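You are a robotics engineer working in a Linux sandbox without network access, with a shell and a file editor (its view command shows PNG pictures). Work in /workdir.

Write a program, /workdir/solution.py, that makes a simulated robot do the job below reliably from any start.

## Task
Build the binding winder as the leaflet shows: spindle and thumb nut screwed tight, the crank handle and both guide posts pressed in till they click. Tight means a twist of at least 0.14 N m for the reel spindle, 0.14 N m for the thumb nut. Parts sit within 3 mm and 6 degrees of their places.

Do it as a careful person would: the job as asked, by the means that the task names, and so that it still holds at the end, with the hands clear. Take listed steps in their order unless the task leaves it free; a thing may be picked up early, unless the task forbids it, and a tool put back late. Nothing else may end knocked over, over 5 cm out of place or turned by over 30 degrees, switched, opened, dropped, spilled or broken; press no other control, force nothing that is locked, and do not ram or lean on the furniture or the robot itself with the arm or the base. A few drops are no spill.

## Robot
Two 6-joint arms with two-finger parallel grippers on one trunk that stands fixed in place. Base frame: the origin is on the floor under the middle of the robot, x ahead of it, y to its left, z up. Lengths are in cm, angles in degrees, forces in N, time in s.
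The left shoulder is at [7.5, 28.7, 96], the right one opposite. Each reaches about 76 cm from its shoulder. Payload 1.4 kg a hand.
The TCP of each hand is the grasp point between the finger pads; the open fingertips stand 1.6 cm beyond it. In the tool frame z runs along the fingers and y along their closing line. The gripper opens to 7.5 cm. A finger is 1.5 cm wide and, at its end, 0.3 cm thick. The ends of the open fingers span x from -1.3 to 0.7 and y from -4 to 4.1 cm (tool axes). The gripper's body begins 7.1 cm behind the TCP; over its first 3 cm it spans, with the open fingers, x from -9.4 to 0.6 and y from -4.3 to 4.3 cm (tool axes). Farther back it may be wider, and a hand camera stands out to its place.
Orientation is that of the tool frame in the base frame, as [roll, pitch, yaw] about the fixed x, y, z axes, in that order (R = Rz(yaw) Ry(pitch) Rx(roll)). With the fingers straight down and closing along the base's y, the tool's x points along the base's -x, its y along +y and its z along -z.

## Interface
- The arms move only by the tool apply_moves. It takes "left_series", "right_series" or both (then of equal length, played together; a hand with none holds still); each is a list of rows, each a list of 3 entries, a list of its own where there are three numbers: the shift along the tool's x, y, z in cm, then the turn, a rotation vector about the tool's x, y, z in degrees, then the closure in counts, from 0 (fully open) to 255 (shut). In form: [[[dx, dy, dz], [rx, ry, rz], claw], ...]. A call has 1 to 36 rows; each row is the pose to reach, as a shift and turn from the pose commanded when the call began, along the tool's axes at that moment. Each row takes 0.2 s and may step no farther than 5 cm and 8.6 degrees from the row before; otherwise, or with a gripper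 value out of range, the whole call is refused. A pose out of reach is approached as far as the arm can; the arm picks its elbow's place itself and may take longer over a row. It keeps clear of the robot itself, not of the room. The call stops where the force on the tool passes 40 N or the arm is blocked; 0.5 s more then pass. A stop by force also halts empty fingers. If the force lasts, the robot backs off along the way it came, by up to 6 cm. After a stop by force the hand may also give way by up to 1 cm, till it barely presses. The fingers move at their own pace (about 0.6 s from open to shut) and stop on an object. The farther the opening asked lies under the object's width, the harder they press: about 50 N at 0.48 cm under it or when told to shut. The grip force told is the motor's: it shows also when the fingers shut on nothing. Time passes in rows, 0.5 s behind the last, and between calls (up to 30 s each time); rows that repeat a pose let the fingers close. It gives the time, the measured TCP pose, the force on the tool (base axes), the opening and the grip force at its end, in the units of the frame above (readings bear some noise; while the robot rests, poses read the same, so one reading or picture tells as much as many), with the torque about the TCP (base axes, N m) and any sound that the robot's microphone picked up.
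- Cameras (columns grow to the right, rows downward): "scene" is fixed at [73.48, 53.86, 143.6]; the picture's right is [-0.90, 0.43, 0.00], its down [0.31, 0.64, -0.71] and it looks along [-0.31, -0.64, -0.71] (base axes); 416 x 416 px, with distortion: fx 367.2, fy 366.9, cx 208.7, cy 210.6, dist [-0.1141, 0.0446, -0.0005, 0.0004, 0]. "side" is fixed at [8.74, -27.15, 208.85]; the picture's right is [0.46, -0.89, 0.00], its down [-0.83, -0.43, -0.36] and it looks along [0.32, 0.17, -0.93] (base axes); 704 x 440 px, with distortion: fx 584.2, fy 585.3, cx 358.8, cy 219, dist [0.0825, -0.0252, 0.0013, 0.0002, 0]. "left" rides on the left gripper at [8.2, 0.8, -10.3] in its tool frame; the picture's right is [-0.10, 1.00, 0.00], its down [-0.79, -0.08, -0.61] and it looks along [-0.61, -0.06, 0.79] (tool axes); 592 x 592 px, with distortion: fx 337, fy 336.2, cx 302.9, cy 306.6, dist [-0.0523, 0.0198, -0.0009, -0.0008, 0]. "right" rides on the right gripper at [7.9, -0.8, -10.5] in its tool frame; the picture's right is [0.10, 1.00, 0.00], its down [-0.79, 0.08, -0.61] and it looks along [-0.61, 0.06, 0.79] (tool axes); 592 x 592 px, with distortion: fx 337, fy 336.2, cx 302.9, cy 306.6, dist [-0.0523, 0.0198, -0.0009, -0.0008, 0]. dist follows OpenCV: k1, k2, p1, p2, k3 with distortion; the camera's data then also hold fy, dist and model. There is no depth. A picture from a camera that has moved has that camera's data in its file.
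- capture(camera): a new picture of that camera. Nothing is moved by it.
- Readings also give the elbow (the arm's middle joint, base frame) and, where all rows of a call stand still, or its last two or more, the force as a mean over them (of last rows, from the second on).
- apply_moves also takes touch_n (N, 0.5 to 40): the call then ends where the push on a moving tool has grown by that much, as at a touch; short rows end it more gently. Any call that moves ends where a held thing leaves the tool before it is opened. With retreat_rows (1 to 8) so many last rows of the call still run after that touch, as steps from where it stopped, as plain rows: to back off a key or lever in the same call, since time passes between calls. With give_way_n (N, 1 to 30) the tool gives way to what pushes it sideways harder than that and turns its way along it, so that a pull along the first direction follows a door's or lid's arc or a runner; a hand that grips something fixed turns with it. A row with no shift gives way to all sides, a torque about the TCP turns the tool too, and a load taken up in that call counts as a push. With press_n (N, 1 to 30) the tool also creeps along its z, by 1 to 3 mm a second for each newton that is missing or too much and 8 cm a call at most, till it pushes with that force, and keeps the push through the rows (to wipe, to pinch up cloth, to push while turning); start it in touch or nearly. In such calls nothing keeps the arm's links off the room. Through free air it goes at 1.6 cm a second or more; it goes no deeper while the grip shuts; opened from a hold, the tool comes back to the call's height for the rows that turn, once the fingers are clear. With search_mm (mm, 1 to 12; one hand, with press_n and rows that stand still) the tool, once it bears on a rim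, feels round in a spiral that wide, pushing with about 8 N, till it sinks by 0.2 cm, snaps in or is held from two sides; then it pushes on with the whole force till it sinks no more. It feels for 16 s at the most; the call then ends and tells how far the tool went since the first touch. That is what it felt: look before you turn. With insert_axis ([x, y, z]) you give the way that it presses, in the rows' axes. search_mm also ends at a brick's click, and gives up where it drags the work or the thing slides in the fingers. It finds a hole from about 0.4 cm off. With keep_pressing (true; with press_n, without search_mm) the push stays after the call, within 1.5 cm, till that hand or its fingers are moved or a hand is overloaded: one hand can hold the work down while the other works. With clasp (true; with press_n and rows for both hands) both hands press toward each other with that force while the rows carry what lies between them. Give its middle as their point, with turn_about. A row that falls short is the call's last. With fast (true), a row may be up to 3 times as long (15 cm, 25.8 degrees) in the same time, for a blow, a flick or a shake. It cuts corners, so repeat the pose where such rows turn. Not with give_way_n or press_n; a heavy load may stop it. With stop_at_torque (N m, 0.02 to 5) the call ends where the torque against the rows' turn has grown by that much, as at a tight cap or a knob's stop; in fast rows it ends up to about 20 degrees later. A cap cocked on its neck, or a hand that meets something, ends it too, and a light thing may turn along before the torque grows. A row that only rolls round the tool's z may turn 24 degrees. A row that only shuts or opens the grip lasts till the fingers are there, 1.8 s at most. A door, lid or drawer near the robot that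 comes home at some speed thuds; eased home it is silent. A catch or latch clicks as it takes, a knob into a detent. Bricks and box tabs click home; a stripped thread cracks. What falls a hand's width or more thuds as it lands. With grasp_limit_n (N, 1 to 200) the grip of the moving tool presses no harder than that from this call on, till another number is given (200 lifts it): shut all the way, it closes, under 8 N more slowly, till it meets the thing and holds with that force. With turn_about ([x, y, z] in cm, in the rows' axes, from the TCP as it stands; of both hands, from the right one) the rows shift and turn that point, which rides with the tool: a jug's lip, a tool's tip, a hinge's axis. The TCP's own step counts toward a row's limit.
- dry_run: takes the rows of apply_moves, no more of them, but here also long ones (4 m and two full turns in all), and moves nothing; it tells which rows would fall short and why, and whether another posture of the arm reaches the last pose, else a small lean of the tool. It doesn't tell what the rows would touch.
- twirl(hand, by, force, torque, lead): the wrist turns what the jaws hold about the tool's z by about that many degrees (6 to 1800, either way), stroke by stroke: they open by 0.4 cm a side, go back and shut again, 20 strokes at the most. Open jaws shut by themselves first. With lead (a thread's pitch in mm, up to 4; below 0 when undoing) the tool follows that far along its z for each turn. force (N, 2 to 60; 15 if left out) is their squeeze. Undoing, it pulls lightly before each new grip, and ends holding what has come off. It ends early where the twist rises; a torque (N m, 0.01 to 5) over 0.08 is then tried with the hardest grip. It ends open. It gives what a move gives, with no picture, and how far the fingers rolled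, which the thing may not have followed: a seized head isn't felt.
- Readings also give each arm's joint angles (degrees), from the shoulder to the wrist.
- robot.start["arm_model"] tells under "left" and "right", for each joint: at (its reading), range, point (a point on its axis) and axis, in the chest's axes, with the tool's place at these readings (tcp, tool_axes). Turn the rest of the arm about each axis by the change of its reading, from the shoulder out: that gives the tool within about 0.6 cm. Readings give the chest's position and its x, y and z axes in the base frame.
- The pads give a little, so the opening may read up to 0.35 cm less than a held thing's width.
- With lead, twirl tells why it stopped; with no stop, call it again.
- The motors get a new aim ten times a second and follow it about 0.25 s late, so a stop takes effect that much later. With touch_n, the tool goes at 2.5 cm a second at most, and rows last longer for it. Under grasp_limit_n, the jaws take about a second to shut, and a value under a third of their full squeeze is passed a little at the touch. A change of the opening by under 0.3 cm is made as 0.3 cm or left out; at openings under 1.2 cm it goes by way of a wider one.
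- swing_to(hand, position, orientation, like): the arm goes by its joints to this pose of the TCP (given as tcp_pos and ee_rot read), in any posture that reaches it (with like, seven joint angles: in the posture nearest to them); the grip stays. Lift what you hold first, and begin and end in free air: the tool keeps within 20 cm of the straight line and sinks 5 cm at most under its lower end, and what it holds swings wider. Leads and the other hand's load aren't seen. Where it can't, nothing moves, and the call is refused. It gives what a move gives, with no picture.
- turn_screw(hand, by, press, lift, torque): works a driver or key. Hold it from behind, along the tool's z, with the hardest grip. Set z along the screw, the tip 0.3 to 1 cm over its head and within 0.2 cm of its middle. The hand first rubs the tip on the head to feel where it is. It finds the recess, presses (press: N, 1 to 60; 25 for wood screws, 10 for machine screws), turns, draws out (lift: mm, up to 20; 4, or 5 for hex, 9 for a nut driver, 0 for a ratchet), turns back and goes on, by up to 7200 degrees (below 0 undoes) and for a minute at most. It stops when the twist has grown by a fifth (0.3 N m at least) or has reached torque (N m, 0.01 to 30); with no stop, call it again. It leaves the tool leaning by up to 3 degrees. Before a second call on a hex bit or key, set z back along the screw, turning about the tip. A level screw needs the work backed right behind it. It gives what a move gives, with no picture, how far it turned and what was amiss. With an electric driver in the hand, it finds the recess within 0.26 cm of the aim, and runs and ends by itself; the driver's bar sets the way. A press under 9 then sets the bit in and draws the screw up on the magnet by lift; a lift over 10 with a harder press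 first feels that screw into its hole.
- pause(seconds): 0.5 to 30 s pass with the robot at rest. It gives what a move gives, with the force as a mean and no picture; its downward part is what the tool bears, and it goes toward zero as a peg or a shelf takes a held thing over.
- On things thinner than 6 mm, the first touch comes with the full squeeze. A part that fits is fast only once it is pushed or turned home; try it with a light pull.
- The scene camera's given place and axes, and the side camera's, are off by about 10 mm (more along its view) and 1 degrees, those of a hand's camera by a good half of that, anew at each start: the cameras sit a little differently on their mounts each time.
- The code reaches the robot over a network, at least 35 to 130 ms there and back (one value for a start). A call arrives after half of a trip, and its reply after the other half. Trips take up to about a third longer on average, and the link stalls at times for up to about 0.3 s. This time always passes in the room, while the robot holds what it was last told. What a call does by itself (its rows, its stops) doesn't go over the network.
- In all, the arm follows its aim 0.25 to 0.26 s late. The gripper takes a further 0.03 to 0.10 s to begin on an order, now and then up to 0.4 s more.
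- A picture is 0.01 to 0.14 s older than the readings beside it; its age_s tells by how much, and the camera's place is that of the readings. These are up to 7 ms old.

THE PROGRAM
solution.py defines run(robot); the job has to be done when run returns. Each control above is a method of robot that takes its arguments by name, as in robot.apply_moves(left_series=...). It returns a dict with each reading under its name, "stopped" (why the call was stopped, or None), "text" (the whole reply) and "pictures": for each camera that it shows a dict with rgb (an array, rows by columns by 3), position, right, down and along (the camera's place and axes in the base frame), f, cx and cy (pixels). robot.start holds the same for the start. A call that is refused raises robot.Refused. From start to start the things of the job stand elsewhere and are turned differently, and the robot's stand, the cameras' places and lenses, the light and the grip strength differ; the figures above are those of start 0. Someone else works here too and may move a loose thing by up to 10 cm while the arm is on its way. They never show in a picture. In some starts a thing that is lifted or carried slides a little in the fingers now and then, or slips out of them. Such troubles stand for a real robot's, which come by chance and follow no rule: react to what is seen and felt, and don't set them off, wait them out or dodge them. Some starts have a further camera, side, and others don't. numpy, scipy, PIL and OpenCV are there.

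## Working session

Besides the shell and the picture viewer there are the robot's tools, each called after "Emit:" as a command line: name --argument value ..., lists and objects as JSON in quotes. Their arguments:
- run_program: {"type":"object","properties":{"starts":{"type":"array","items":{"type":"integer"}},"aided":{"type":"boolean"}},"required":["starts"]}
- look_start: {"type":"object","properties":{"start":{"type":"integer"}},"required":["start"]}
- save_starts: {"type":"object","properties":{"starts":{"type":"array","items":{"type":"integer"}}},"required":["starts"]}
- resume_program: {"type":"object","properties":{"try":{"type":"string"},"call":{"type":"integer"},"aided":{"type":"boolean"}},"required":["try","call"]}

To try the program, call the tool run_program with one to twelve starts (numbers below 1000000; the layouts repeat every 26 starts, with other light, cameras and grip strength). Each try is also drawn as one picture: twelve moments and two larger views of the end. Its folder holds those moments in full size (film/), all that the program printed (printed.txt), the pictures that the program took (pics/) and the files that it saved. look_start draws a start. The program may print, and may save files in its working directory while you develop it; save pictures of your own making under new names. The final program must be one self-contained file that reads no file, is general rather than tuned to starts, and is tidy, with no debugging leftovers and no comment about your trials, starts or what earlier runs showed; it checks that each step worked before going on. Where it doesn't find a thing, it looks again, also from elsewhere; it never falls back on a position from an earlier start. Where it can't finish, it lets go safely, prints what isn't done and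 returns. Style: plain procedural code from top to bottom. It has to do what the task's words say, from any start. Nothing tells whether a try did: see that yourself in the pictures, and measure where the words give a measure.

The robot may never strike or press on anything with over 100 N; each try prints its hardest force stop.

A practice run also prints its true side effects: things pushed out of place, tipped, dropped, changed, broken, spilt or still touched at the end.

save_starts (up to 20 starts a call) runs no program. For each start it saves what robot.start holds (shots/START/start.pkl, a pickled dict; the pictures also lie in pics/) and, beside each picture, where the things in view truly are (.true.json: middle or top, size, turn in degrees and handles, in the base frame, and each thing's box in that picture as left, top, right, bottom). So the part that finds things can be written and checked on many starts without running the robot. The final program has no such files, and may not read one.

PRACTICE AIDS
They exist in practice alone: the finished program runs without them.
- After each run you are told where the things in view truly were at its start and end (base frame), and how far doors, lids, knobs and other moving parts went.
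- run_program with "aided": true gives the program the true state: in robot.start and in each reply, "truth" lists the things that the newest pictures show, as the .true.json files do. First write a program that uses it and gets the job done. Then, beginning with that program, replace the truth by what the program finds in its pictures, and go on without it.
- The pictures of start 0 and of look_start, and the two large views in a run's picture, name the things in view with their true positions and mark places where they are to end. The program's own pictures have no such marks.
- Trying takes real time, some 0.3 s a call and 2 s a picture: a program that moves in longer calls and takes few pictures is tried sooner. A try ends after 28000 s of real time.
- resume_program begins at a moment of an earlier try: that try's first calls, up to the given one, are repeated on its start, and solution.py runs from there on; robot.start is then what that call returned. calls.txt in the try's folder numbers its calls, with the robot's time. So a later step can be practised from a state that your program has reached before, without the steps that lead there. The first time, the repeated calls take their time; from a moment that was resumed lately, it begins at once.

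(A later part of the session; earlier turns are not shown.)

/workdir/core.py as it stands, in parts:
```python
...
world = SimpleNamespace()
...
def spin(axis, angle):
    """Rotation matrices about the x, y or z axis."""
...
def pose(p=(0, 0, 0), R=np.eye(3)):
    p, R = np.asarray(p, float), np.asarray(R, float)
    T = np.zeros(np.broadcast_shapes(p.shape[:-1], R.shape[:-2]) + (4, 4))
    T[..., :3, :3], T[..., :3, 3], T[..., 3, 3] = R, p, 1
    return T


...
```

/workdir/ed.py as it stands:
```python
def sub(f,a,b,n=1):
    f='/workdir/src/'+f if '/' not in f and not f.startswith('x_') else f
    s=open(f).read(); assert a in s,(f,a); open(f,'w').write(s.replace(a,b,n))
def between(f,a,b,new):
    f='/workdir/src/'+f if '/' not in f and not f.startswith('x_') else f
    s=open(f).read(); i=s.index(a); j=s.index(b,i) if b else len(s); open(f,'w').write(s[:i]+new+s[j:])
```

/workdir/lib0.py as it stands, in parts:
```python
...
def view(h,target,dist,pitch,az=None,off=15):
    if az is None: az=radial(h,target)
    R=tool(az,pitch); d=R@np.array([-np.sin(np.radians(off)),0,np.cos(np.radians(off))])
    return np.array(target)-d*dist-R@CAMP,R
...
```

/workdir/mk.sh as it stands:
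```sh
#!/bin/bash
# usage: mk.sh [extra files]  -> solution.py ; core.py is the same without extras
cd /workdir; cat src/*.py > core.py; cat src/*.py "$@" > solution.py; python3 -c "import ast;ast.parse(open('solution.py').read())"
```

```bash
cd /workdir && cat src/h_plan.py src/i_act.py
```

```text
# ---------------------------------------------------------------- places and holds

# The leaflet's steps. For each part: what it goes on and where it sits on that; then, as heights over that seat,
# where it first meets what it goes on, the rims that it has to pass, and where it comes to rest under its own weight.
STEPS = {"spindle": SimpleNamespace(on="base", at=STUD, meets=1.4, rims=[1.35], rests=.75),
         "spacer": SimpleNamespace(on="spindle", at=1.95 * UP, meets=10.1, rims=[10.05, 8.85], rests=0),
         "teal": SimpleNamespace(on="spindle", at=2.85 * UP, meets=9.2, rims=[9.15, 7.95], rests=0),
         "roll": SimpleNamespace(on="spindle", at=3.2 * UP, meets=8.85, rims=[1.25], rests=0),
         "cream": SimpleNamespace(on="spindle", at=8.2 * UP, meets=3.9, rims=[3.8, 2.6, .88], rests=0),
         "nut": SimpleNamespace(on="spindle", at=10.75 * UP, meets=1.25, rims=[1.25], rests=.8),
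         "crank": SimpleNamespace(on="cream", at=SOCKET - .75 * UP, meets=.75, rims=[.72], rests=.2),
         "post1": SimpleNamespace(on="base", at=POST_HOLES[0] - 1.2 * UP, meets=1.2, rims=[1.2], rests=.2),
         "post2": SimpleNamespace(on="base", at=POST_HOLES[1] - 1.2 * UP, meets=1.2, rims=[1.2], rests=.2)}
THREADED, PRESSED, FLAT = ("spindle", "nut"), ("crank", "post1", "post2"), ("spacer", "teal", "cream", "nut")
HOVER = 2.2

# Where a part may be gripped: its width there, the height on its axis, and what speaks against it.
# For flat parts, the height is that of the face which the fingertips must stay above.
GRIPS = {"spindle": [(1.2, 4, 0), (1.2, 6.5, .2), (1.2, 9.3, .6), (3.6, 1.15, 1)], "roll": [(5.6, 3.6, 0), (5.6, 4.8, .5)],
         "crank": [(1.8, 2.4, 0)], "post": [(1.4, 9.3, 0), (1.4, 6.5, .3)],
         "spacer": [(4, 0, 0)], "teal": [(3.1, .33, 0)], "cream": [(2.8, 1.16, 0)], "nut": [(2.95, .15, 0)]}
# For things that can lie: the slope of the axis from upright, and the place on it that stays at a known height.
LYING = {"spindle": (98, .9, 1.88), "crank": (84.5, 2.3, .85), "post": (90, 6, .7), "roll": (90, 2.9, 2.8), "nut": (90, 1, 1.45)}


def lying(name, yaw):
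    """A thing lying on a level top, its axis toward yaw, its stoutest place over the origin."""
    slope, along, height = LYING[name.rstrip("12")]
    return pose(height * UP, spin(2, yaw) @ spin(1, slope)) @ pose(-along * UP)


def seat_of(name):
    return world.things[STEPS[name].on] @ pose(STEPS[name].at)


def goals_for(name):
    """Where a part may be let go: (pose, the rise needed over it, cost). A ring may slide down the last of the spindle alone."""
    step = STEPS[name]
    drops = [step.rests] if step.rests else [d for d in (0, 1, 2, 3, 4.5) if d < step.meets - 2]
    return [(shifted(seat_of(name), d * UP), step.meets + HOVER - d, .6 * (d - drops[0])) for d in drops]


def holds_on(name, elbow_room):
    """The ways to grip a part, each with its tool poses all round the part's axis, in the part's frame."""
    found, form = [], form_of(name)
    for width, height, cost in GRIPS[name.rstrip("12")]:
        for pitch in np.arange(-10 if name == "cream" else -35, 63, 2.5) if name in FLAT else np.arange(-150, 151, 5.0):
            lean = np.radians(pitch)
            level = height + (name in FLAT) * (.2 + .55 * (np.cos(lean) + abs(np.sin(lean))))
            hold = SimpleNamespace(width=width, opening=min(7.5, width + 2 * elbow_room), pitch=pitch, height=level, across=True,
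                                   cost=cost + (pitch / 90) ** 2, poses=pose(level * UP, tool_axes(AZIMUTHS, pitch)) @ pose(-PAD))
            points = carry(inv(hold.poses[0]), form.skin)
            depth = [(carry(inv(T), points) @ body.planes[:, :3].T + body.planes[:, 3]).max(1).min()
                     for T, body in hand_bodies(np.eye(4), hold.opening)]
            if min(depth[:4]) > .08 and min(depth[4:]) > .5:
                found.append(hold)
    for turn in (90, -90) if name in ("crank", "roll") else ():
        found.append(SimpleNamespace(width=form.top, opening=min(7.5, form.top + 2 * elbow_room), pitch=turn, height=form.top / 2, across=False,
                                     cost=4, poses=pose(form.top / 2 * UP, spin(2, AZIMUTHS) @ spin(0, turn)) @ pose(-PAD)))
    return found


def pose_costs(hand, poses, gap, ground, rise, spare=0.0):
    """How awkward it is to have the tool at these poses and to rise from them; infinite where it can't be done."""
    q, room = joints_for(hand, poses)
    room = np.minimum(room, joints_for(hand, pose(rise * way_off(poses)) @ poses)[1])
    cost = strain(q, room - spare) + (poses[..., 2, 1] / .25) ** 2
    for T in world.arm[hand].shunned:
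        cost += 3 * ((norm(poses[..., :3, 3] - T[:3, 3]) < 5) & ((poses[..., :3, :3] * T[:3, :3]).sum((-1, -2)) > 2.8))
    k = np.nonzero(cost < 12)
    if len(k[0]):
        points = hand_skin(gap)
        comfort = np.clip(.25 + .15 * (norm(points[:, [0, 2]] - [0, 1.5]) - .6), .25, 1.5)
        ease = np.minimum((clearance(ground, carry(poses[k], points)) / comfort).min(-1), clearance(ground, link_skin(hand, q[k])).min(-1))
        hidden = clearance(ground, carry(poses[k], SIGHT_LINE)).min(-1) < 0
        cost[k] += np.where(ease > .28, 6 * (1 - np.minimum(ease, 1)) ** 2 + 1.5 * hidden, np.inf)
    return np.where(cost < 12, cost, np.inf)


def hold_costs(holds, stops, ground):
    """For each hand, hold, stop and azimuth: the cost of holding a part there. A stop is (pose, rise, cost)."""
    table = np.zeros((2, len(holds), len(stops), len(AZIMUTHS)))
    for gap in {hold.opening for hold in holds}:
        k = [i for i, hold in enumerate(holds) if hold.opening == gap]
        poses, own = np.array([holds[i].poses for i in k]), np.array([holds[i].cost for i in k])
        for h, hand in enumerate(HANDS):
            for s, (T, rise, cost) in enumerate(stops):
                table[h, k, s] = pose_costs(hand, T @ poses, gap, ground, rise, .7) + cost + own[:, None] / 2
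    return table


def free_spots(name, ground):
    """Stops at which a part can be put down on the mat for a new grip."""
    spots, kind = [], name.rstrip("12")
    ahead, aside = (a.ravel() for a in np.meshgrid(np.arange(-14, 15, 2.0), np.arange(-34, 35, 2.0)))
    points = np.column_stack([ahead + world.mat[0], aside + world.mat[1], 0 * ahead + MAT_Z])
    starts = [] if name in PRESSED else [pose()]
    if kind in LYING and tilt(place_of(name)) > 30 or name in PRESSED:
        starts += [lying(name, yaw) for yaw in range(0, 360, 30)]
    for start in starts:
        footprint = carry(start, form_of(name).skin)[:, :2] + points[:, None, :2]
        on_mat = (np.abs(footprint - world.mat) < MAT_HALF - 2).all((1, 2))
        free = points[on_mat & (ground[map_cells(footprint)][..., -1] < MAT_Z + .01).all(1)]
        for wish in ((40, 0), (50, 0), (42, 22), (42, -20), (52, 24), (50, -24)) if len(free) else ():
            T = shifted(start, free[np.argmin(norm(free[:, :2] - wish))])
            spots += [T] * all(np.abs(T - other).max() > .1 for other in spots)
    return [(T, 3, 0) for T in spots]


def best_move(name, holds, aims, ground, goals, later):
    """The first pick and place on the best way to one of the goals, by way of the mat where one grip won't do.

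    The aims tell how far askew and how much too high the fingers may come. With later, the ground as it will be
    in the part's turn, the first move has to end on the mat."""
    place = world.things[name]
    pivot = carry(place, holds[0].height * UP)
    starts = [(shifted(turned(place, pivot, skew * UP), high * UP), 3, abs(skew) / 15 + 4 * high) for skew, high in aims]
    start = hold_costs(holds, starts, ground).reshape(2, len(holds), -1)
    end = hold_costs(holds, goals, ground if later is None else later).min((2, 3))
    stops, total = goals, start.min(2) + end + (0 if later is None else np.inf)
    if total.min() > 9 and np.isfinite(start.min()):
        both = ground if later is None else np.maximum(ground, later)
        spots = free_spots(name, both)
        each = hold_costs(holds, spots, both).min(3)
        flat = each.reshape(end.size, len(spots))
        onward = (flat + end.reshape(-1, 1)).min(0) + 6
        onward = np.minimum(onward, ((flat[:, :, None] + flat[:, None]).min(0) + onward + 6).min(1, initial=np.inf))
        by_mat = start.min(2) + (each + onward).min(2, initial=np.inf)
        if by_mat.min() < total.min():
            stops, total = [(T, rise, cost) for (T, rise, _), cost in zip(spots, onward) if np.isfinite(cost)], by_mat
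    h, i = np.unravel_index(total.argmin(), total.shape)
    s, a = divmod(start[h, i].argmin(), len(AZIMUTHS))
    return SimpleNamespace(hand=HANDS[h], hold=holds[i], pick=inv(place) @ starts[s][0] @ holds[i].poses[a],
                           stops=stops, final=stops is goals, cost=total.min())


def plan_move(name, goals, later=None):
    """The best move. Where room is short the fingers open less or grip higher; the crank they can also swing round as they shut."""
    ways = [(0, .8, [(0, 0)]), (3, .4, [(0, 0), (0, .33)])]
    ways += [(5, 1.3, [(skew, high) for skew in (-40, -20, 20, 40) for high in (0, .33)])] * (name == "crank")
    best, ground = None, relief(name)
    for penalty, elbow_room, aims in ways:
        if best is None or best.cost > penalty + 11:
            plan = best_move(name, holds_on(name, elbow_room), aims, ground, goals, later)
            plan.cost += penalty
            best = plan if best is None or plan.cost < best.cost else best
    return best


def plan_ahead(name):
    """A move to make now, if the steps before a part's own would shut it in; otherwise None."""
    present = world.things
    world.things = dict(present)
    for earlier in list(STEPS)[:list(STEPS).index(name)]:
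        world.things[earlier] = seat_of(earlier)
    goals, later = goals_for(name), relief(name)
    waiting = plan_move(name, goals).cost
    world.things = present
    plan = plan_move(name, goals, later) if waiting > 12 else None
    return plan if plan and plan.cost + 2 < waiting else None


def plan_place(hand, stops):
    """The best of the stops for the part as it really lies in the hand, and the tool's pose there; None if none will do."""
    arm = world.arm[hand]
    if not stops:
        return None
    poses = np.array([T @ pose(R=spin(2, AZIMUTHS)) @ inv(arm.grip) for T, _, _ in stops])
    ground = relief()
    costs = np.array([pose_costs(hand, each, arm.hold.opening, ground, rise) + cost for each, (_, rise, cost) in zip(poses, stops)])
    if not np.isfinite(costs).any():
        return None
    s, a = np.unravel_index(costs.argmin(), costs.shape)
    return stops[s][0], poses[s, a]


def plan_strokes(name, angle, widest):
    """The hand, the hold and the first tool pose of an easy clockwise stroke, as long as can be up to angle."""
    T, holds = world.things[name], holds_on(name, .8)
    table = hold_costs(holds, [(T, 1, 0)], relief(name))[:, :, 0, ::-1]
    table += np.array([5 * widest * (hold.width < 2) for hold in holds])[:, None]
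    best = (-np.inf, None)
    for h, i, a in zip(*np.nonzero(np.isfinite(table))):
        costs = np.roll(table[h, i], -a)[:min(20, int(angle / 10) + 2)]
        steps = np.arange(len(costs))
        worth = (10 * steps / (1 + steps / 25) - 8 * np.maximum.accumulate(costs))[1:]
        if worth.max() > best[0]:
            best = (worth.max(), SimpleNamespace(hand=HANDS[h], hold=holds[i], tool=T @ holds[i].poses[-1 - a], by=10.0 * (1 + worth.argmax())))
    if best[1] is None:
        raise Trouble("no hand can turn the " + name)
    return best[1]


# ---------------------------------------------------------------- picking and putting down

def holder(name):
    return next((hand for hand in HANDS if world.arm[hand].held == name), None)


def approach(name, hand, grasp, hold):
    """Brings the open fingers near a grasp, which is given in the part's frame, and checks there that the part is still in place."""
    world.arm[hand].hold, world.trying = hold, (hand, world.things[name] @ grasp)
    park(OTHER[hand])
    travel(hand, joints_for(hand, above(hand, world.things[name] @ grasp, hold.opening))[0], hold.opening)
    view = look(hand)
    T, share = fit_pose(name, world.things[name], [view], [.3, .3, .5, .08, .08, .03])
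    note("approach", name, share, view.located, gap_between(T, world.things[name]), view=view)
    if share < .25 and exposure(name, T, [view]) > .15:
        raise Trouble("the " + name + " is no longer where it was")
    return T


def shut_on(name, hand, hold, force):
    set_fingers(hand, 0, force, 4)
    gap = world.arm[hand].gap
    if not -.4 < gap - hold.width < .25:
        note("badgap", name, gap)
        raise Trouble("the fingers did not get the " + name)


def seated_grip(grip, hold):
    """A part's pose in the tool frame, once the closing fingers have centred it."""
    point, axis = carry(grip, hold.height * UP), grip[:3, 2]
    level = unit(axis * [1, 0, 1]) if hold.across else axis
    return shifted(turned(grip, point, np.degrees(np.cross(axis, level))), (0, -point[1], 0))


def sight_held(hand, views):
    """Measures how the part lies in the hand. It may have slid between the fingers, a little or all along its length."""
    arm = world.arm[hand]
    name, height = arm.held, carry(inv(arm.grip), PAD)[2]
    pivot, axis = carry(arm.grip, height * UP), arm.grip[:3, 2]
    spread = [2.5, 3, 2.5, .3, .15, .3] if name == "crank" else [1, 3, 1, .3, .15, .3]

    def fit(start):
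        grip, share = fit_pose(name, start, views, spread, hand, about=carry(inv(start), PAD)[2])
        return grip, share * min(1, 1.3 * shown(grip) / max(shown(arm.grip), .01))

    def shown(grip):
        return sum(exposure(name, view.hands[hand][0] @ grip, [view]) for view in views)

    grip, share = fit(arm.grip)
    near = np.arange(-1.2, 1.3, .15), np.arange(-1.2, 1.3, .15), np.arange(-24, 25, 3.0)
    far = np.arange(height - form_of(name).top, height, .25), np.arange(-.6, .7, .3), np.arange(-90, 91, 5.0)
    for ranges, step, content, doubt in ((near, .15, .85, 1), (far, .3, enough(name), .13)):
        along, across, turn = (a.ravel() for a in np.meshgrid(*ranges))
        slid = pose(pivot, spin(1, turn)) @ pose(np.outer(along, axis) + np.outer(across, np.cross(axis, [0, 1, 0])) - pivot) @ arm.grip
        scores = edge_scores(name, arm.grip, slid, views, step, hand) if share < content else None
        for _ in range(0 if scores is None else 4):
            k = scores.argmax()
            other, other_share = fit(slid[k])
            moved = gap_between(other, arm.grip)
            other_share -= min(doubt, .04 + .1 * norm(carry(other, height * UP) - pivot) + .004 * norm(moved[:3]))
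            if other_share > share:
                grip, share = other, other_share
            scores[(np.hypot(along - along[k], across - across[k]) < 2.4 * step) & (np.abs(turn - turn[k]) < 47 * step)] = 0
    note("sight", name, 0.0, share, gap_between(grip, arm.grip), arm.gap, view=views)
    arm.grip = grip


def pick(name, plan):
    hand, arm = plan.hand, world.arm[plan.hand]
    note("plan", name, hand, plan.hold.pitch, plan.hold.height, plan.hold.opening, plan.final, plan.cost)
    T = approach(name, hand, plan.pick, plan.hold)
    grasp = T @ plan.pick
    glide(hand, shifted(grasp, .25 * way_off(grasp)), .5)
    world.clicked.discard(name)
    tries = home_in(hand, grasp, carry(grasp, PAD), .15, height_tolerance=.1)
    note("at", name, tries, gap_between(tool(hand), grasp))
    shut_on(name, hand, plan.hold, 200 if name in PRESSED else 45)
    arm.held, arm.grip = name, seated_grip(inv(tool(hand)) @ T, plan.hold)
    arm.lag[-1], arm.lag_spread[-1], arm.lag_spread[:, -1] = LAG_MEAN[-1], 0, np.diag(LAG_SPREAD ** 2)[-1]
    rise(hand)
    sight_held(hand, [look(hand)])


def tool_for(hand, goal, near):
    """The tool pose that has the held part at goal, turned about the part's axis to be like the pose near."""
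    T = goal @ inv(world.arm[hand].grip)
    M = goal[:3, :3].T @ near[:3, :3] @ T[:3, :3].T @ goal[:3, :3]
    return turned(T, goal[:3, 3], goal[:3, 2] * np.degrees(np.arctan2(M[1, 0] - M[0, 1], M[0, 0] + M[1, 1])))


def let_go(hand):
    arm = world.arm[hand]
    if arm.held:
        world.things[arm.held], arm.held = place_of(arm.held), None
    set_fingers(hand, arm.hold.opening, 200)
    rise(hand)


def put_down(hand, stops):
    """Sets the held part down at the best of the stops."""
    arm = world.arm[hand]
    name, anywhere = arm.held, free_spots(arm.held, relief())
    for spots, short in ((stops, .3), (anywhere, .3), (anywhere, 1.0)):
        choice = plan_place(hand, [(shifted(T, short * UP), *more) for T, *more in spots])
        if choice:
            break
    else:
        raise Trouble("no place to put the " + name + " down")
    goal, near = shifted(choice[0], -short * UP), choice[1]
    world.trying = hand, near
    travel(hand, joints_for(hand, above(hand, near, arm.gap))[0])
    sight_held(hand, [look(hand)])
    glide(hand, shifted(tool_for(hand, goal, near), (short - .35) * UP), .4)
    miss = middle_of(name, place_of(name)) - middle_of(name, goal)
    note("down", name, short, gap_between(tool(hand), tool_for(hand, goal, near)))
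    let_go(hand)
    world.things[name] = shifted(goal, miss * [1, 1, 0])


def empty_hands(keep=None):
    for hand, arm in world.arm.items():
        if arm.held not in (None, keep):
            put_down(hand, [])


def fetch(name):
    """Gets a part into a hand with a grip that suits its place. Returns the hand, where to let go, and the tool's pose there."""
    for _ in range(5):
        stops = []
        if not holder(name):
            plan = plan_move(name, goals_for(name))
            if not np.isfinite(plan.cost):
                raise Trouble("no grip reaches both the " + name + " and its place")
            pick(name, plan)
            stops = [] if plan.final else plan.stops
        hand = holder(name)
        choice = None if stops else plan_place(hand, goals_for(name))
        if choice:
            return hand, *choice
        put_down(hand, stops)
        find(name)
    raise Trouble("no good grip on the " + name)


def bring_out(name):
    """Moves a part to an open place on the mat if the steps before its own would shut it in."""
    empty_hands()
    if name in world.things and plan_ahead(name):
        find(name)
        plan = plan_ahead(name)
        if plan:
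            pick(name, plan)
            put_down(plan.hand, plan.stops)
            find(name)
```

```bash
cd /workdir && cat src/j_fit_on.py src/k_screw.py src/l_main.py
```

```text
# ---------------------------------------------------------------- fitting a part onto its place

def offset(name):
    """How far a part is from its seat: sideways, in height and in tilt."""
    T, seat = place_of(name), seat_of(name)
    return norm(T[:2, 3] - seat[:2, 3]), T[2, 3] - seat[2, 3], tilt(T)


def is_on(name, height, width=.3):
    aside, over, slant = offset(name)
    return aside < width and -.4 < over < height and slant < 6


def follow_socket(views):
    """Refines where the socket is by its own edges; the flange turns at a touch."""
    angles = np.arange(-30, 30.1, .75)
    turns = world.things["cream"] @ pose(R=spin(2, angles))
    scores = edge_scores("socket", world.things["cream"], turns, views, .06) * (1 - np.abs(angles) / 120)
    T, share = fit_pose("socket", turns[scores.argmax()], views, [.01, .01, .01, .2, .2, .05], reaches=(3, 2, 2))
    note("carrier socket", share, angles[scores.argmax()], gap_between(T, turns[scores.argmax()])[3:])
    if share > .35:
        world.things["cream"] = T


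def follow_seat(name, views):
    """Refines where the base is, and on it the part that carries this one."""
    T, share = fit_pose("base", world.things["base"], views, [.01, .01, 1, .3, .3, .01])
    note("base", share, gap_between(T, world.things["base"]), [v.located for v in views])
    if share > .45:
        moved_to("base", T)
    elif exposure("base", T, views) > .3:
        find_in("base", views)
    carrier = STEPS[name].on
    if carrier != "base":
        T, share = fit_pose(carrier, world.things[carrier], views, [.01, .01, .01, .06, .06, .01], reaches=(4, 3, 2, 2))
        note("carrier", carrier, share, gap_between(T, world.things[carrier]))
        world.things[carrier] = T
    if name == "crank":
        follow_socket(views)


def inspect(name):
    """Looks at a part's place from both sides and finds the part on it, at whatever height. Tells whether it is there."""
    seat, views = seat_of(name), []
    points = carry(seat, np.outer([0, .5, 1], form_of(name).top * UP))
    for hand in free_hands(seat[:3, 3]):
        views += look_at(hand, points, [name, "spindle"], heading(seat[:3, 3] - shoulder(hand)), 30, 21)
    world.things[name] = seat
    follow_seat(name, views)
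    seat, best, most = seat_of(name), None, .4
    for height in np.arange(0, STEPS[name].meets + .3, .35):
        T, share = fit_pose(name, shifted(seat, height * UP), views, [1, 1, .01, .06, .06, .3])
        if share > most:
            best, most = T, share + .03
        if most > .75 and height > 1:
            break
    world.things[name] = shifted(seat, (MAT_Z - seat[2, 3]) * UP) if best is None else best
    if name == "cream" and best is not None:
        world.things[name] = settle_fit(name, best, views, .2)[0]
    note("inspect", name, most - .03, np.array(offset(name)), view=views)
    return best is not None


def lower(hand, seat, height, near, speed):
    """Takes the held part along the seat's axis to a height over the seat."""
    start = tool_for(hand, shifted(seat, offset(world.arm[hand].held)[1] * UP), near)
    poses = line(start, tool_for(hand, shifted(seat, height * UP), near))
    return drive(hand, paced(hand, joint_path(hand, poses), speed))


def stir(hand, seat, height, near, radius):
    """Circles the held part about the seat's axis, turning it to and fro while it bears down lightly."""
    phase = np.linspace(0, 4 * np.pi, 31)
    reach = radius * np.minimum(1, np.minimum(phase, phase[::-1]) / np.pi)
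    poses = around(tool_for(hand, shifted(seat, height * UP), near), seat[:3, 3], 5 * np.sin(.5 * phase))
    poses = pose(np.column_stack([reach * np.cos(phase), reach * np.sin(phase), 0 * phase])) @ poses
    return drive(hand, joint_path(hand, poses), push=-1.8 * UP)


def watch(name, hand, near, end):
    """Brings the other hand's camera beside the held part, clear of the way that part will go."""
    seat, T = seat_of(name), tool(hand)
    heights = np.linspace(end, STEPS[name].meets + HOVER, 5)
    claimed = joints_for(hand, np.array([tool_for(hand, shifted(seat, h * UP), near) for h in heights]))[0]
    points = carry(place_of(name), np.outer([0, -1, world.arm[hand].hold.height], UP))
    azimuth = heading(np.cross(T[:3, 1], UP)) + np.array([85, -85])
    return look_at(OTHER[hand], points, [name, "spindle", "base"], azimuth, 35, 17, claimed)


def pass_rim(name, hand, near, rim, end, watched):
    """Lowers the held part past a rim, feeling round for the opening if it catches. Tells whether it got past."""
    seat, deep = seat_of(name), max(rim - .6, end - .05)
    lower(hand, seat, deep, near, .25)
    for radius in (.1, None) if name == "crank" else (.1, .2, .3, None):
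        if watched and rim - deep < .59:
            sight_held(hand, [glance(hand), look(OTHER[hand])])
        note("rim", name, rim, radius, np.array(offset(name)), world.arm[hand].force)
        if offset(name)[1] < (rim + deep) / 2:
            return True
        if radius:
            stir(hand, seat, rim - .25, near, radius)
    return False


def slide_on(name, hand, goal, near):
    """Lines the held part up over its place by two cameras, and lowers it till it is where it may be let go."""
    step, end = STEPS[name], goal[2, 3] - seat_of(name)[2, 3]
    world.trying = hand, near
    park(OTHER[hand])
    travel(hand, joints_for(hand, tool_for(hand, shifted(seat_of(name), (step.meets + HOVER) * UP), near))[0])
    sight_held(hand, [look(hand)])
    glide(hand, tool_for(hand, shifted(seat_of(name), (step.meets + .9) * UP), near), .4)
    for attempt in range(5):
        views = [look(hand)]
        views += watch(name, hand, near, end)
        sight_held(hand, views)
        follow_seat(name, views)
        mouth = shifted(seat_of(name), step.meets * UP + (attempt > 1) * circle(.12, 0, count=3)[attempt % 3])
        tries = home_in(hand, tool_for(hand, mouth, near), mouth[:3, 3], .05, .35)
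        note("home", name, tries, np.array(offset(name)))
        if all(pass_rim(name, hand, near, rim, end, len(views) > 1) for rim in step.rims if rim > end):
            if offset(name)[1] > end + .15:
                lower(hand, seat_of(name), end + .05, near, .5)
            return
        lower(hand, seat_of(name), step.meets + .9, near, .4)
    raise Trouble("the " + name + " does not go on")


def press_home(name, hand):
    """Pushes the held part straight down in ever firmer pulses till it clicks."""
    arm, pulse = world.arm[hand], np.r_[np.linspace(.15, 1, 7), 1, 1, 1, np.linspace(.8, 0, 5)]
    for force in (17, 23, 30):
        q, arm.lead = arm.q, np.zeros(6)
        pushing = np.outer(force * pulse, push_terms(hand, q, seat_of(name)[:3, 3])[:, 2])
        send(hand, q + lag_terms(hand, q, arm.lead) @ arm.lag - pushing, arm.opening)
        note("press", name, force, world.clicked, np.array(offset(name)))
        if name in world.clicked or world.halted or offset(name)[0] > .6:
            break
    if name == "crank":
        axis = world.things["spindle"][:3, 3]
        world.things["cream"] = around(world.things["cream"], axis, heading(place_of(name)[:3, 3] - axis) - heading(seat_of(name)[:3, 3] - axis))


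# ---------------------------------------------------------------- turning and screwing

PITCH = .125
TIGHT = .14


def around(T, axis, angles):
    """The pose T turned about the upright line through a point."""
    return pose(axis, spin(2, angles)) @ pose(-np.asarray(axis)) @ T


def turn_about(stroke, start, end, speed, push=None):
    """Swings the tool about the stroke's axis, between two angles counted from where the stroke begins."""
    poses = around(stroke.tool, stroke.axis, np.linspace(start, end, int(abs(end - start) / 4) + 2))
    if not drive(stroke.hand, paced(stroke.hand, joint_path(stroke.hand, poses), speed), push=push):
        raise Trouble("the " + stroke.hand + " hand was stopped in a turn")


def twist(stroke):
    """The torque (N m) against a clockwise turn about the stroke's axis, with the joints' friction in it."""
    lever = (tool(stroke.hand)[:3, 3] - stroke.axis) / 100
    return world.reply[stroke.hand + "_ft_torque"][2] + np.cross(lever, world.arm[stroke.hand].force)[2]


def begin_strokes(name, by, widest=False):
    """Puts open fingers round a part such that they can turn it, clockwise if by is negative."""
    stroke = plan_strokes(name, abs(by), widest)
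    stroke.tool = around(stroke.tool, world.things[name][:3, 3], -min(stroke.by, by) * (by > 0))
    stroke.axis = world.things["spindle" if name == "crank" else name][:3, 3]
    note("strokes", name, stroke.hand, stroke.hold.pitch, stroke.hold.width, stroke.by, by)
    approach(name, stroke.hand, inv(world.things[name]) @ stroke.tool, stroke.hold)
    glide(stroke.hand, stroke.tool, .6)
    return stroke


def take_hold(name, stroke, force):
    home_in(stroke.hand, stroke.tool, carry(stroke.tool, PAD), .15, height_tolerance=.15)
    shut_on(name, stroke.hand, stroke.hold, force)


def turn_part(name, by, force, speed):
    """Turns a part stroke by stroke, with a grip so light that the fingers slip once the part is fast."""
    stroke = begin_strokes(name, by)
    by = np.clip(by, -stroke.by, stroke.by) if name == "crank" else by
    count = int(np.ceil(abs(by) / stroke.by))
    for k in range(count):
        if k:
            turn_about(stroke, by / count, 0, 3.5)
        take_hold(name, stroke, force)
        turn_about(stroke, 0, by / count, speed, -UP * (name in THREADED))
        note("stroke", name, by / count, twist(stroke))
        set_fingers(stroke.hand, stroke.hold.opening, 200)
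        sunk = np.clip(-by / count / 360 * PITCH, 0, max(offset(name)[1], 0)) * (name in THREADED)
        stroke.tool, world.things[name] = shifted(stroke.tool, -sunk * UP), shifted(world.things[name], -sunk * UP)
    for turning in {"cream", name} if name in ("cream", "crank") else ():
        world.things[turning] = around(world.things[turning], stroke.axis, by)
    rise(stroke.hand)


def tighten(name):
    """Turns a part on in small steps with a firm grip. Tells whether the twist got well past what is asked.

    The same steps with open fingers first show how much of the reading is the arm's own friction."""
    stroke = begin_strokes(name, -24, widest=True)
    angles, idle, felt = -np.arange(0, min(stroke.by, 24) + 1, 4), [], [0]
    for start, end in zip(angles, angles[1:]):
        turn_about(stroke, start, end, .6)
        idle.append(twist(stroke))
    turn_about(stroke, angles[-1], 0, 1.5)
    take_hold(name, stroke, 200)
    for start, end, friction in zip(angles, angles[1:], idle):
        turn_about(stroke, start, end, .6, -UP)
        felt.append(twist(stroke) - friction)
        note("firm", name, end, friction, felt[-1])
        tight = felt[-1] > TIGHT + .12 or min(felt[-2:]) > TIGHT + .02
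        if tight:
            break
    let_go(stroke.hand)
    return tight


def screw_tight(name):
    """Runs a part down its thread and tightens it."""
    for _ in range(5):
        turn_part(name, -max(offset(name)[1], 0) / PITCH * 360 - 200, 30 if name == "spindle" else 12, 2.2)
        if not inspect(name):
            raise Trouble("the " + name + " has left its thread")
        if is_on(name, .2) and tighten(name) and inspect(name) and is_on(name, .2):
            return
    raise Trouble("the " + name + " does not get tight")


def turn_socket(handle):
    """Turns the cream flange, by its hub or by the crank, till the socket points along the base as in the leaflet."""
    for _ in range(4):
        miss = wrap(heading(world.things["base"][:3, 0]) - heading((seat_of("crank") - world.things["spindle"])[:3, 3]))
        note("socket", miss)
        if abs(miss) < 3.5:
            return
        turn_part(handle, miss, 18, 1.5 if handle == "cream" else .5)
        if not inspect(handle):
            raise Trouble("the " + handle + " has left its place")
    raise Trouble("the socket does not stay in line")


# ---------------------------------------------------------------- the job

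def is_fitted(name):
    if name in PRESSED:
        return name in world.clicked and is_on(name, .4, 1.0)
    return is_on(name, STEPS[name].rests + .22)


def locate(name):
    """Finds a part, whether it is on its place already or loose."""
    near_seat = name in world.things and offset(name)[0] < 2.5
    if not (near_seat and inspect(name)):
        find(name)


def do_step(name):
    """Carries out one step of the leaflet, from wherever its part is now."""
    empty_hands(name)
    if not holder(name):
        locate(name)
    if holder(name) or not is_fitted(name):
        hand, goal, near = fetch(name)
        slide_on(name, hand, goal, near)
        if name in PRESSED:
            press_home(name, hand)
        world.things[name], world.arm[hand].held = place_of(name), None
        set_fingers(hand, world.arm[hand].hold.opening, 200)
        if route_blocked_by_watcher(hand):
            park(OTHER[hand])
        world.things[name] = shifted(seat_of(name), STEPS[name].rests * UP)
        rise(hand)
        if not (inspect(name) and is_fitted(name)):
            raise Trouble("the " + name + " does not sit in its place")
    if name in THREADED:
        screw_tight(name)
    if name in ("cream", "crank"):
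        turn_socket(name)
    yaw = heading(world.things[name][:3, 0]) - heading(seat_of(name)[:3, 0]) if name == "cream" else 0
    world.things[name] = seat_of(name) @ pose(R=spin(2, yaw))


def route_blocked_by_watcher(hand):
    arm = world.arm[hand]
    way = joints_for(hand, line(tool(hand), above(hand, tool(hand), arm.gap)))[0]
    return apart(hand, arm_skin(hand, way)).min() < 5.5


def works(action, *arguments):
    """Tells whether an action went through; if not, the mishap is kept in mind."""
    try:
        action(*arguments)
        return True
    except (Trouble, world.robot.Refused) as trouble:
        note("TROUBLE", arguments[0] if arguments else "", str(trouble))
        world.upset = str(trouble)
        return False


def come_free(hand):
    """Lifts a hand off its work, and measures anew what it holds."""
    arm = world.arm[hand]
    rest(hand)
    if arm.held in world.clicked or not arm.held and arm.opening == 0:
        let_go(hand)
    else:
        rise(hand)
    if arm.held:
        sight_held(hand, [look(hand)])


def back_off():
    """After a mishap: frees the hands, shuns the pose that was being tried, and looks whether the base or the block has moved."""
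    if world.trying:
        world.arm[world.trying[0]].shunned.append(world.trying[1])
    world.unseen, world.trying = 0, None
    for hand in HANDS:
        if not is_parked(hand):
            works(come_free, hand)
    for hand in 2 * HANDS:
        if not world.arm[hand].held:
            works(park, hand)
    if "block" in world.things and "base" in world.things:
        find("base")
        confirm("block", look_closely("block"))
    world.upset = None


def persist(action, name, tries):
    """Tries an action again after each mishap. Tells whether it worked."""
    return any((not world.upset or works(back_off)) and works(action, name) for _ in range(tries))


def find_everything(_):
    world.unseen = 12.2
    for hand in HANDS:
        park(hand)
    views = look_all_over()
    note("survey", view=views)
    for name in ("base", "block", "post1", "post2", "teal", "cream", "roll", "spacer", "nut", "spindle", "crank"):
        find_in(name, views)
    if "base" not in world.things or "block" not in world.things:
        raise Trouble("the base or the post block is not in view")
    world.unseen = 0


def clear_hands(_):
    empty_hands()
    for hand in HANDS:
        park(hand)


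def build():
    while world.to_do:
        name = world.to_do[0]
        checkpoint(name)
        for later in world.to_do[1:] if name in ("spindle", "teal", "cream") else ():
            persist(bring_out, later, 3)
        if not persist(do_step, name, 5):
            return
        note("DONE", name)
        world.to_do.pop(0)


def run(robot):
    wake(robot)
    world.things, world.clicked, world.to_do, world.upset, world.trying = {}, set(), list(STEPS), None, None
    world.mat = find_mat([make_view(picture) for picture in robot.start["pictures"].values()])
    if persist(find_everything, None, 2):
        build()
    reason = world.upset
    persist(clear_hands, None, 3)
    print("Not done: " + ", ".join(world.to_do) + " (" + reason + ")" if world.to_do else "The winder is built.")
```

```bash
cd /workdir && cat x_dbg.py t19.py; ls runs | tail -30
```

```text
import pickle, time, copy, traceback
np.set_printoptions(precision=2, suppress=True, linewidth=170)
LOG, CALLS = [], []
RESUME = None


def strip(v):
    v = copy.copy(v)
    v.smooth = v.rgb = None
    return v


def note(*a, view=None, tag=None):
    if tag is not None:
        tag.call = len(CALLS) + world.call0
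        return
    text = ' '.join(('%.2f' % x if isinstance(x, float) else str(x)) for x in a)
    if a[0] in ('TROUBLE',):
        world.troubles = getattr(world, 'troubles', 0) + 1
        if world.troubles < 7:
            print(len(CALLS) + world.call0, text[8:70])
    views = [] if view is None else view if isinstance(view, list) else [view]
    LOG.append(dict(text=text, call=len(CALLS) + world.call0, clock=world.reply.get('clock'), views=[strip(v) for v in views], things={n: place_of(n) for n in world.things},
                    arm={h: lean_copy(a) for h, a in world.arm.items()}, truth=getattr(world, 'truth', None)))


def lean_copy(a):
    a = copy.copy(a)
    a.sights = []
    return a


class Logged:
    def __init__(s, robot):
        s.robot, s.start, s.Refused = robot, robot.start, robot.Refused

    def __getattr__(s, name):
        def call(**kw):
            r = getattr(s.robot, name)(**kw)
            if 'truth' in r:
                world.truth = r['truth']
            CALLS.append(dict(name=name, kw={k: v for k, v in kw.items() if 'series' not in k}, hand=[h for h in HANDS if h + '_series' in kw],
                              reply={k: v for k, v in r.items() if k not in ('pictures', 'text')}, aim={h: a.aim for h, a in world.arm.items()},
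                              held={h: a.held for h, a in world.arm.items()}))
            return r
        return call


def checkpoint(name):
    d = {k: v for k, v in vars(world).items() if k not in ('robot',)}
    d['call0'] = len(CALLS) + world.call0
    pickle.dump(d, open('cp_%s_%d.pkl' % (name, d['call0']), 'wb'))
    finish()


def finish():
    pickle.dump(dict(log=LOG, calls=CALLS, call0=world.call0, arm=world.arm, mat=world.mat, things=world.things), open('log.pkl', 'wb'))


real_run = run


def run(robot):
    world.call0 = 0
    try:
        if RESUME:
            vars(world).update(pickle.load(open('/workdir/runs/' + RESUME + '.pkl', 'rb')))
            world.robot = Logged(robot)
            resumed()
        else:
            real_run(Logged(robot))
    except Exception:
        print(traceback.format_exc()[-600:])
    finally:
        finish()


real_build = build


def build():
    while world.to_do:
        real_build()
        if world.to_do and world.to_do[0] in PRESSED:
            print('SKIP', world.to_do.pop(0))
        else:
            return


def resumed():
    build()
    print(world.to_do, world.upset)
    persist(clear_hands, None, 3)
from lg import *
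out=[]
c.note=lambda *a,**k: out.append(a)
for s in (0,1,2,7,10,11,16,17):
    L=rd('027_%d'%s); o=[]
    for i,e in enumerate(L['log']):
        if e['text'].startswith('sight crank') and len(e['views'])==2:
            V=at(e); c.follow_seat('crank',V); tr=tru(e['truth'],'cream'); b=tru(e['truth'],'base')
            y=c.heading((c.seat_of('crank')-W.things['spindle'])[:3,3])
            o.append('%.2f a%.1f %s yaw %.1f/%s'%(out[-1][1],out[-1][2],out[-1][3],y,tr and tr[0][3]))
    print(s,o)
015_start11
016_start11
017_start11
018_start11
019_start11
020_start11
021_start11
022_start11
023_start11
024_start11
025_start4
025_start6
026_start0
026_start1
026_start15
026_start17
026_start5
026_start9
027_start0
027_start1
027_start10
027_start11
027_start12
027_start13
027_start15
027_start16
027_start17
027_start2
027_start3
027_start7
```

```bash
cd /workdir && python3 - <<'E'
from ed import *
sub('src/j_fit_on.py','''    angles = np.arange(-30, 30.1, .75)
    turns = world.things["cream"] @ pose(R=spin(2, angles))
''','''    angles = np.arange(-30, 30.1, .75)
    turns = world.things["cream"] @ pose(R=spin(2, angles))
    views = [view for view in views if view.T[2, 3] > turns[0, 2, 3] + 5]
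''')
E
./mk.sh x_dbg.py; time python3 t19.py; cat lg.py
```

```text
0 ['0.82 a8.2 [0.01 0.07 0.01] yaw -84.9/-84.0', '0.67 a3.0 [-0.08  0.05 -0.  ] yaw -90.5/-89.0', '0.73 a0.8 [ 0.08 -0.01  0.01] yaw -90.4/-88.0', '0.70 a-21.0 [ 0.01 -0.01  0.  ] yaw -111.2/-110.0']
1 ['0.94 a-2.2 [ 0.02 -0.02  0.  ] yaw -92.3/-93.0']
2 ['0.89 a0.0 [ 0.03 -0.04  0.01] yaw -92.6/-92.0']
7 ['1.00 a-1.5 [0. 0. 0.] yaw -93.1/-94.0']
10 ['0.83 a-6.0 [-0.02 -0.1   0.01] yaw -98.3/-99.0', '0.64 a0.8 [ 0.   -0.08  0.01] yaw -93.2/-94.0', '0.61 a0.0 [ 0.03 -0.06  0.01] yaw -93.2/-94.0']
11 ['0.78 a-4.5 [-0.04 -0.04  0.  ] yaw -96.2/-95.0']
16 ['0.78 a0.0 [-0.02 -0.05  0.  ] yaw -91.2/-91.0']
17 ['0.71 a-2.2 [ 0.02 -0.02 -0.  ] yaw -93.2/-93.0']
import re,cv2,glob,sys,pickle,os,numpy as np,core as c
from mont import mont
np.set_printoptions(precision=2, suppress=True, linewidth=170)
c.note=lambda *a,**k:None
W=c.world
NM={'winder base':'base','post block':'block','reel spindle':'spindle','spacer ring':'spacer','teal reel flange':'teal','pink binding roll':'roll','cream reel flange':'cream','thumb nut':'nut','crank handle':'crank','guide post':'post'}
def rd(run):
    if '_' in run and 'start' not in run: run=run.replace('_','_start')+'/'
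    d=sorted(glob.glob(f'/workdir/runs/{run}*' if run[-1]!='/' else f'/workdir/runs/{run}'))[-1]; L=pickle.load(open(d+'/log.pkl','rb')); W.mat=L['mat']; W.unseen=0; W.arm=L['arm']; W.things=L['things']; L['dir']=d; W.dir=d
    fs=sorted((f for f in glob.glob(d+'/pics/*.png') if '/000_' not in f),key=lambda f:int(os.path.basename(f).split('_')[0])); ks=[k for k,cl in enumerate(L['calls'],L['call0']+1) if cl['name']=='capture']
    if len(fs)!=len(ks): print('pics',len(fs),len(ks))
    W.files=dict(zip(ks,fs))
    return L
def full(v):
    if v.rgb is None:
        v.rgb=cv2.imread(W.files[v.call])[:,:,::-1].copy(); v.smooth=cv2.GaussianBlur(v.rgb.astype(np.float32),(0,0),1.0)
    return v
def at(e):
    for a in e['arm'].values(): a.__dict__.setdefault('shunned',[])
    W.arm=e['arm']; W.things=dict(e['things']); return [full(v) for v in e['views']]
def tru(t,n):
    return [(*x['centre'],x['yaw'],x['tilt']) for x in t or [] if NM.get(x['name'])==n.rstrip('12')]
def drawn(v,names,centre=None,half=None,size=600):
    if centre is None: m=np.array([296,296.]); r=296
    else: m=c.project(v,centre); r=half*v.K[0,0]/c.norm(centre-v.T[:3,3])
    s=size/2/r; M=np.array([[-s,0,size/2+s*m[0]],[0,-s,size/2+s*m[1]]]); o=cv2.warpAffine(v.rgb,M,(size,size),flags=cv2.INTER_CUBIC if s>1 else cv2.INTER_AREA)
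    for n in names:
        T=W.things[n]
        for h,a in W.arm.items():
            if a.held==n: T=v.hands[h][0]@a.grip
        for p in c.visible_edges(v,n,T)[1]: cv2.circle(o,tuple(np.rint((M@[*p,1])*16).astype(int).tolist()),12,(0,255,0),-1,cv2.LINE_AA,4)
    return o
def name_in(e): return next((x for x in e['text'].split() if x in e['things']),None)
def pics(L,calls,cols=4,half=None,size=400,draw=True):
    ims=[]; seen=set()
    for e in L['log'][::-1]:
        if e['call'] in calls and e['views']:
            n=name_in(e)
            for v in at(e)[::-1]:
                if v.call in seen: continue
                seen.add(v.call)
                o=drawn(v,list(W.things) if draw else [],None if not half else c.middle_of(n,W.things[n]),half,size); cv2.putText(o,f"{v.call} {e['text'][:24]}",(4,14),0,.5,(255,255,0),1); ims.append(o)
    mont(ims[::-1],cols)
def text(L,a,b,skip=(),only=None):
    for e in L['log']:
        w=e['text'].split()[0]
        if a<=e['call']<=b and w not in skip and (not only or w in only):
            n=name_in(e); t=tru(e['truth'],n) if n else []
            print(e['call'],re.sub(r'(?<![0-9])0\.','.',' '.join(e['text'].split())[:130].replace('[ ','[').replace(' ]',']')),*(['T(%.1f %.1f %.1f %d %d)'%x for x in t] if w not in('plan','at','base','carrier') else []))
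if __name__=='__main__':
    L=rd(sys.argv[1]); m=sys.argv[2]
    if m=='t': text(L,int(sys.argv[3]),int(sys.argv[4]),*( [(),sys.argv[5][1:].split(',')] if len(sys.argv)>5 and sys.argv[5][0]=='+' else [sys.argv[5].split(',')] if len(sys.argv)>5 else []))
    if m=='p': pics(L,[int(x) for x in sys.argv[3].split(',')],int(sys.argv[4]),float(sys.argv[5]) or None,int(sys.argv[6]),len(sys.argv)<8)
    if m=='r':
        ims=[]
        for k in sys.argv[3].split(','):
            f=W.files[int(k)]; s=int(sys.argv[5]); o=cv2.resize(cv2.imread(f)[::-1,::-1,::-1],(s,s),interpolation=cv2.INTER_AREA); cv2.putText(o,k,(4,14),0,.5,(255,255,0),1); ims.append(o)
        mont(ims,int(sys.argv[4]))
    if m=='c':
        last=None
        for k,cl in enumerate(L['calls'],L['call0']+1):
            r=cl['reply']
            if int(sys.argv[3])<=k<=int(sys.argv[4]):
                h=(cl['hand'] or [cl['kw'].get('hand')])[0]
                print(k,cl['name'][:5],h and h[0],r.get('clock'),r.get(f'{h}_tcp_pos',''),r.get(f'{h}_finger_gap',''),r.get('stopped') or '',r.get('heard',''),*[tru(r.get('truth'),n) for n in sys.argv[5:]])
real	0m2.408s
user	0m2.493s
sys	0m0.112s
```

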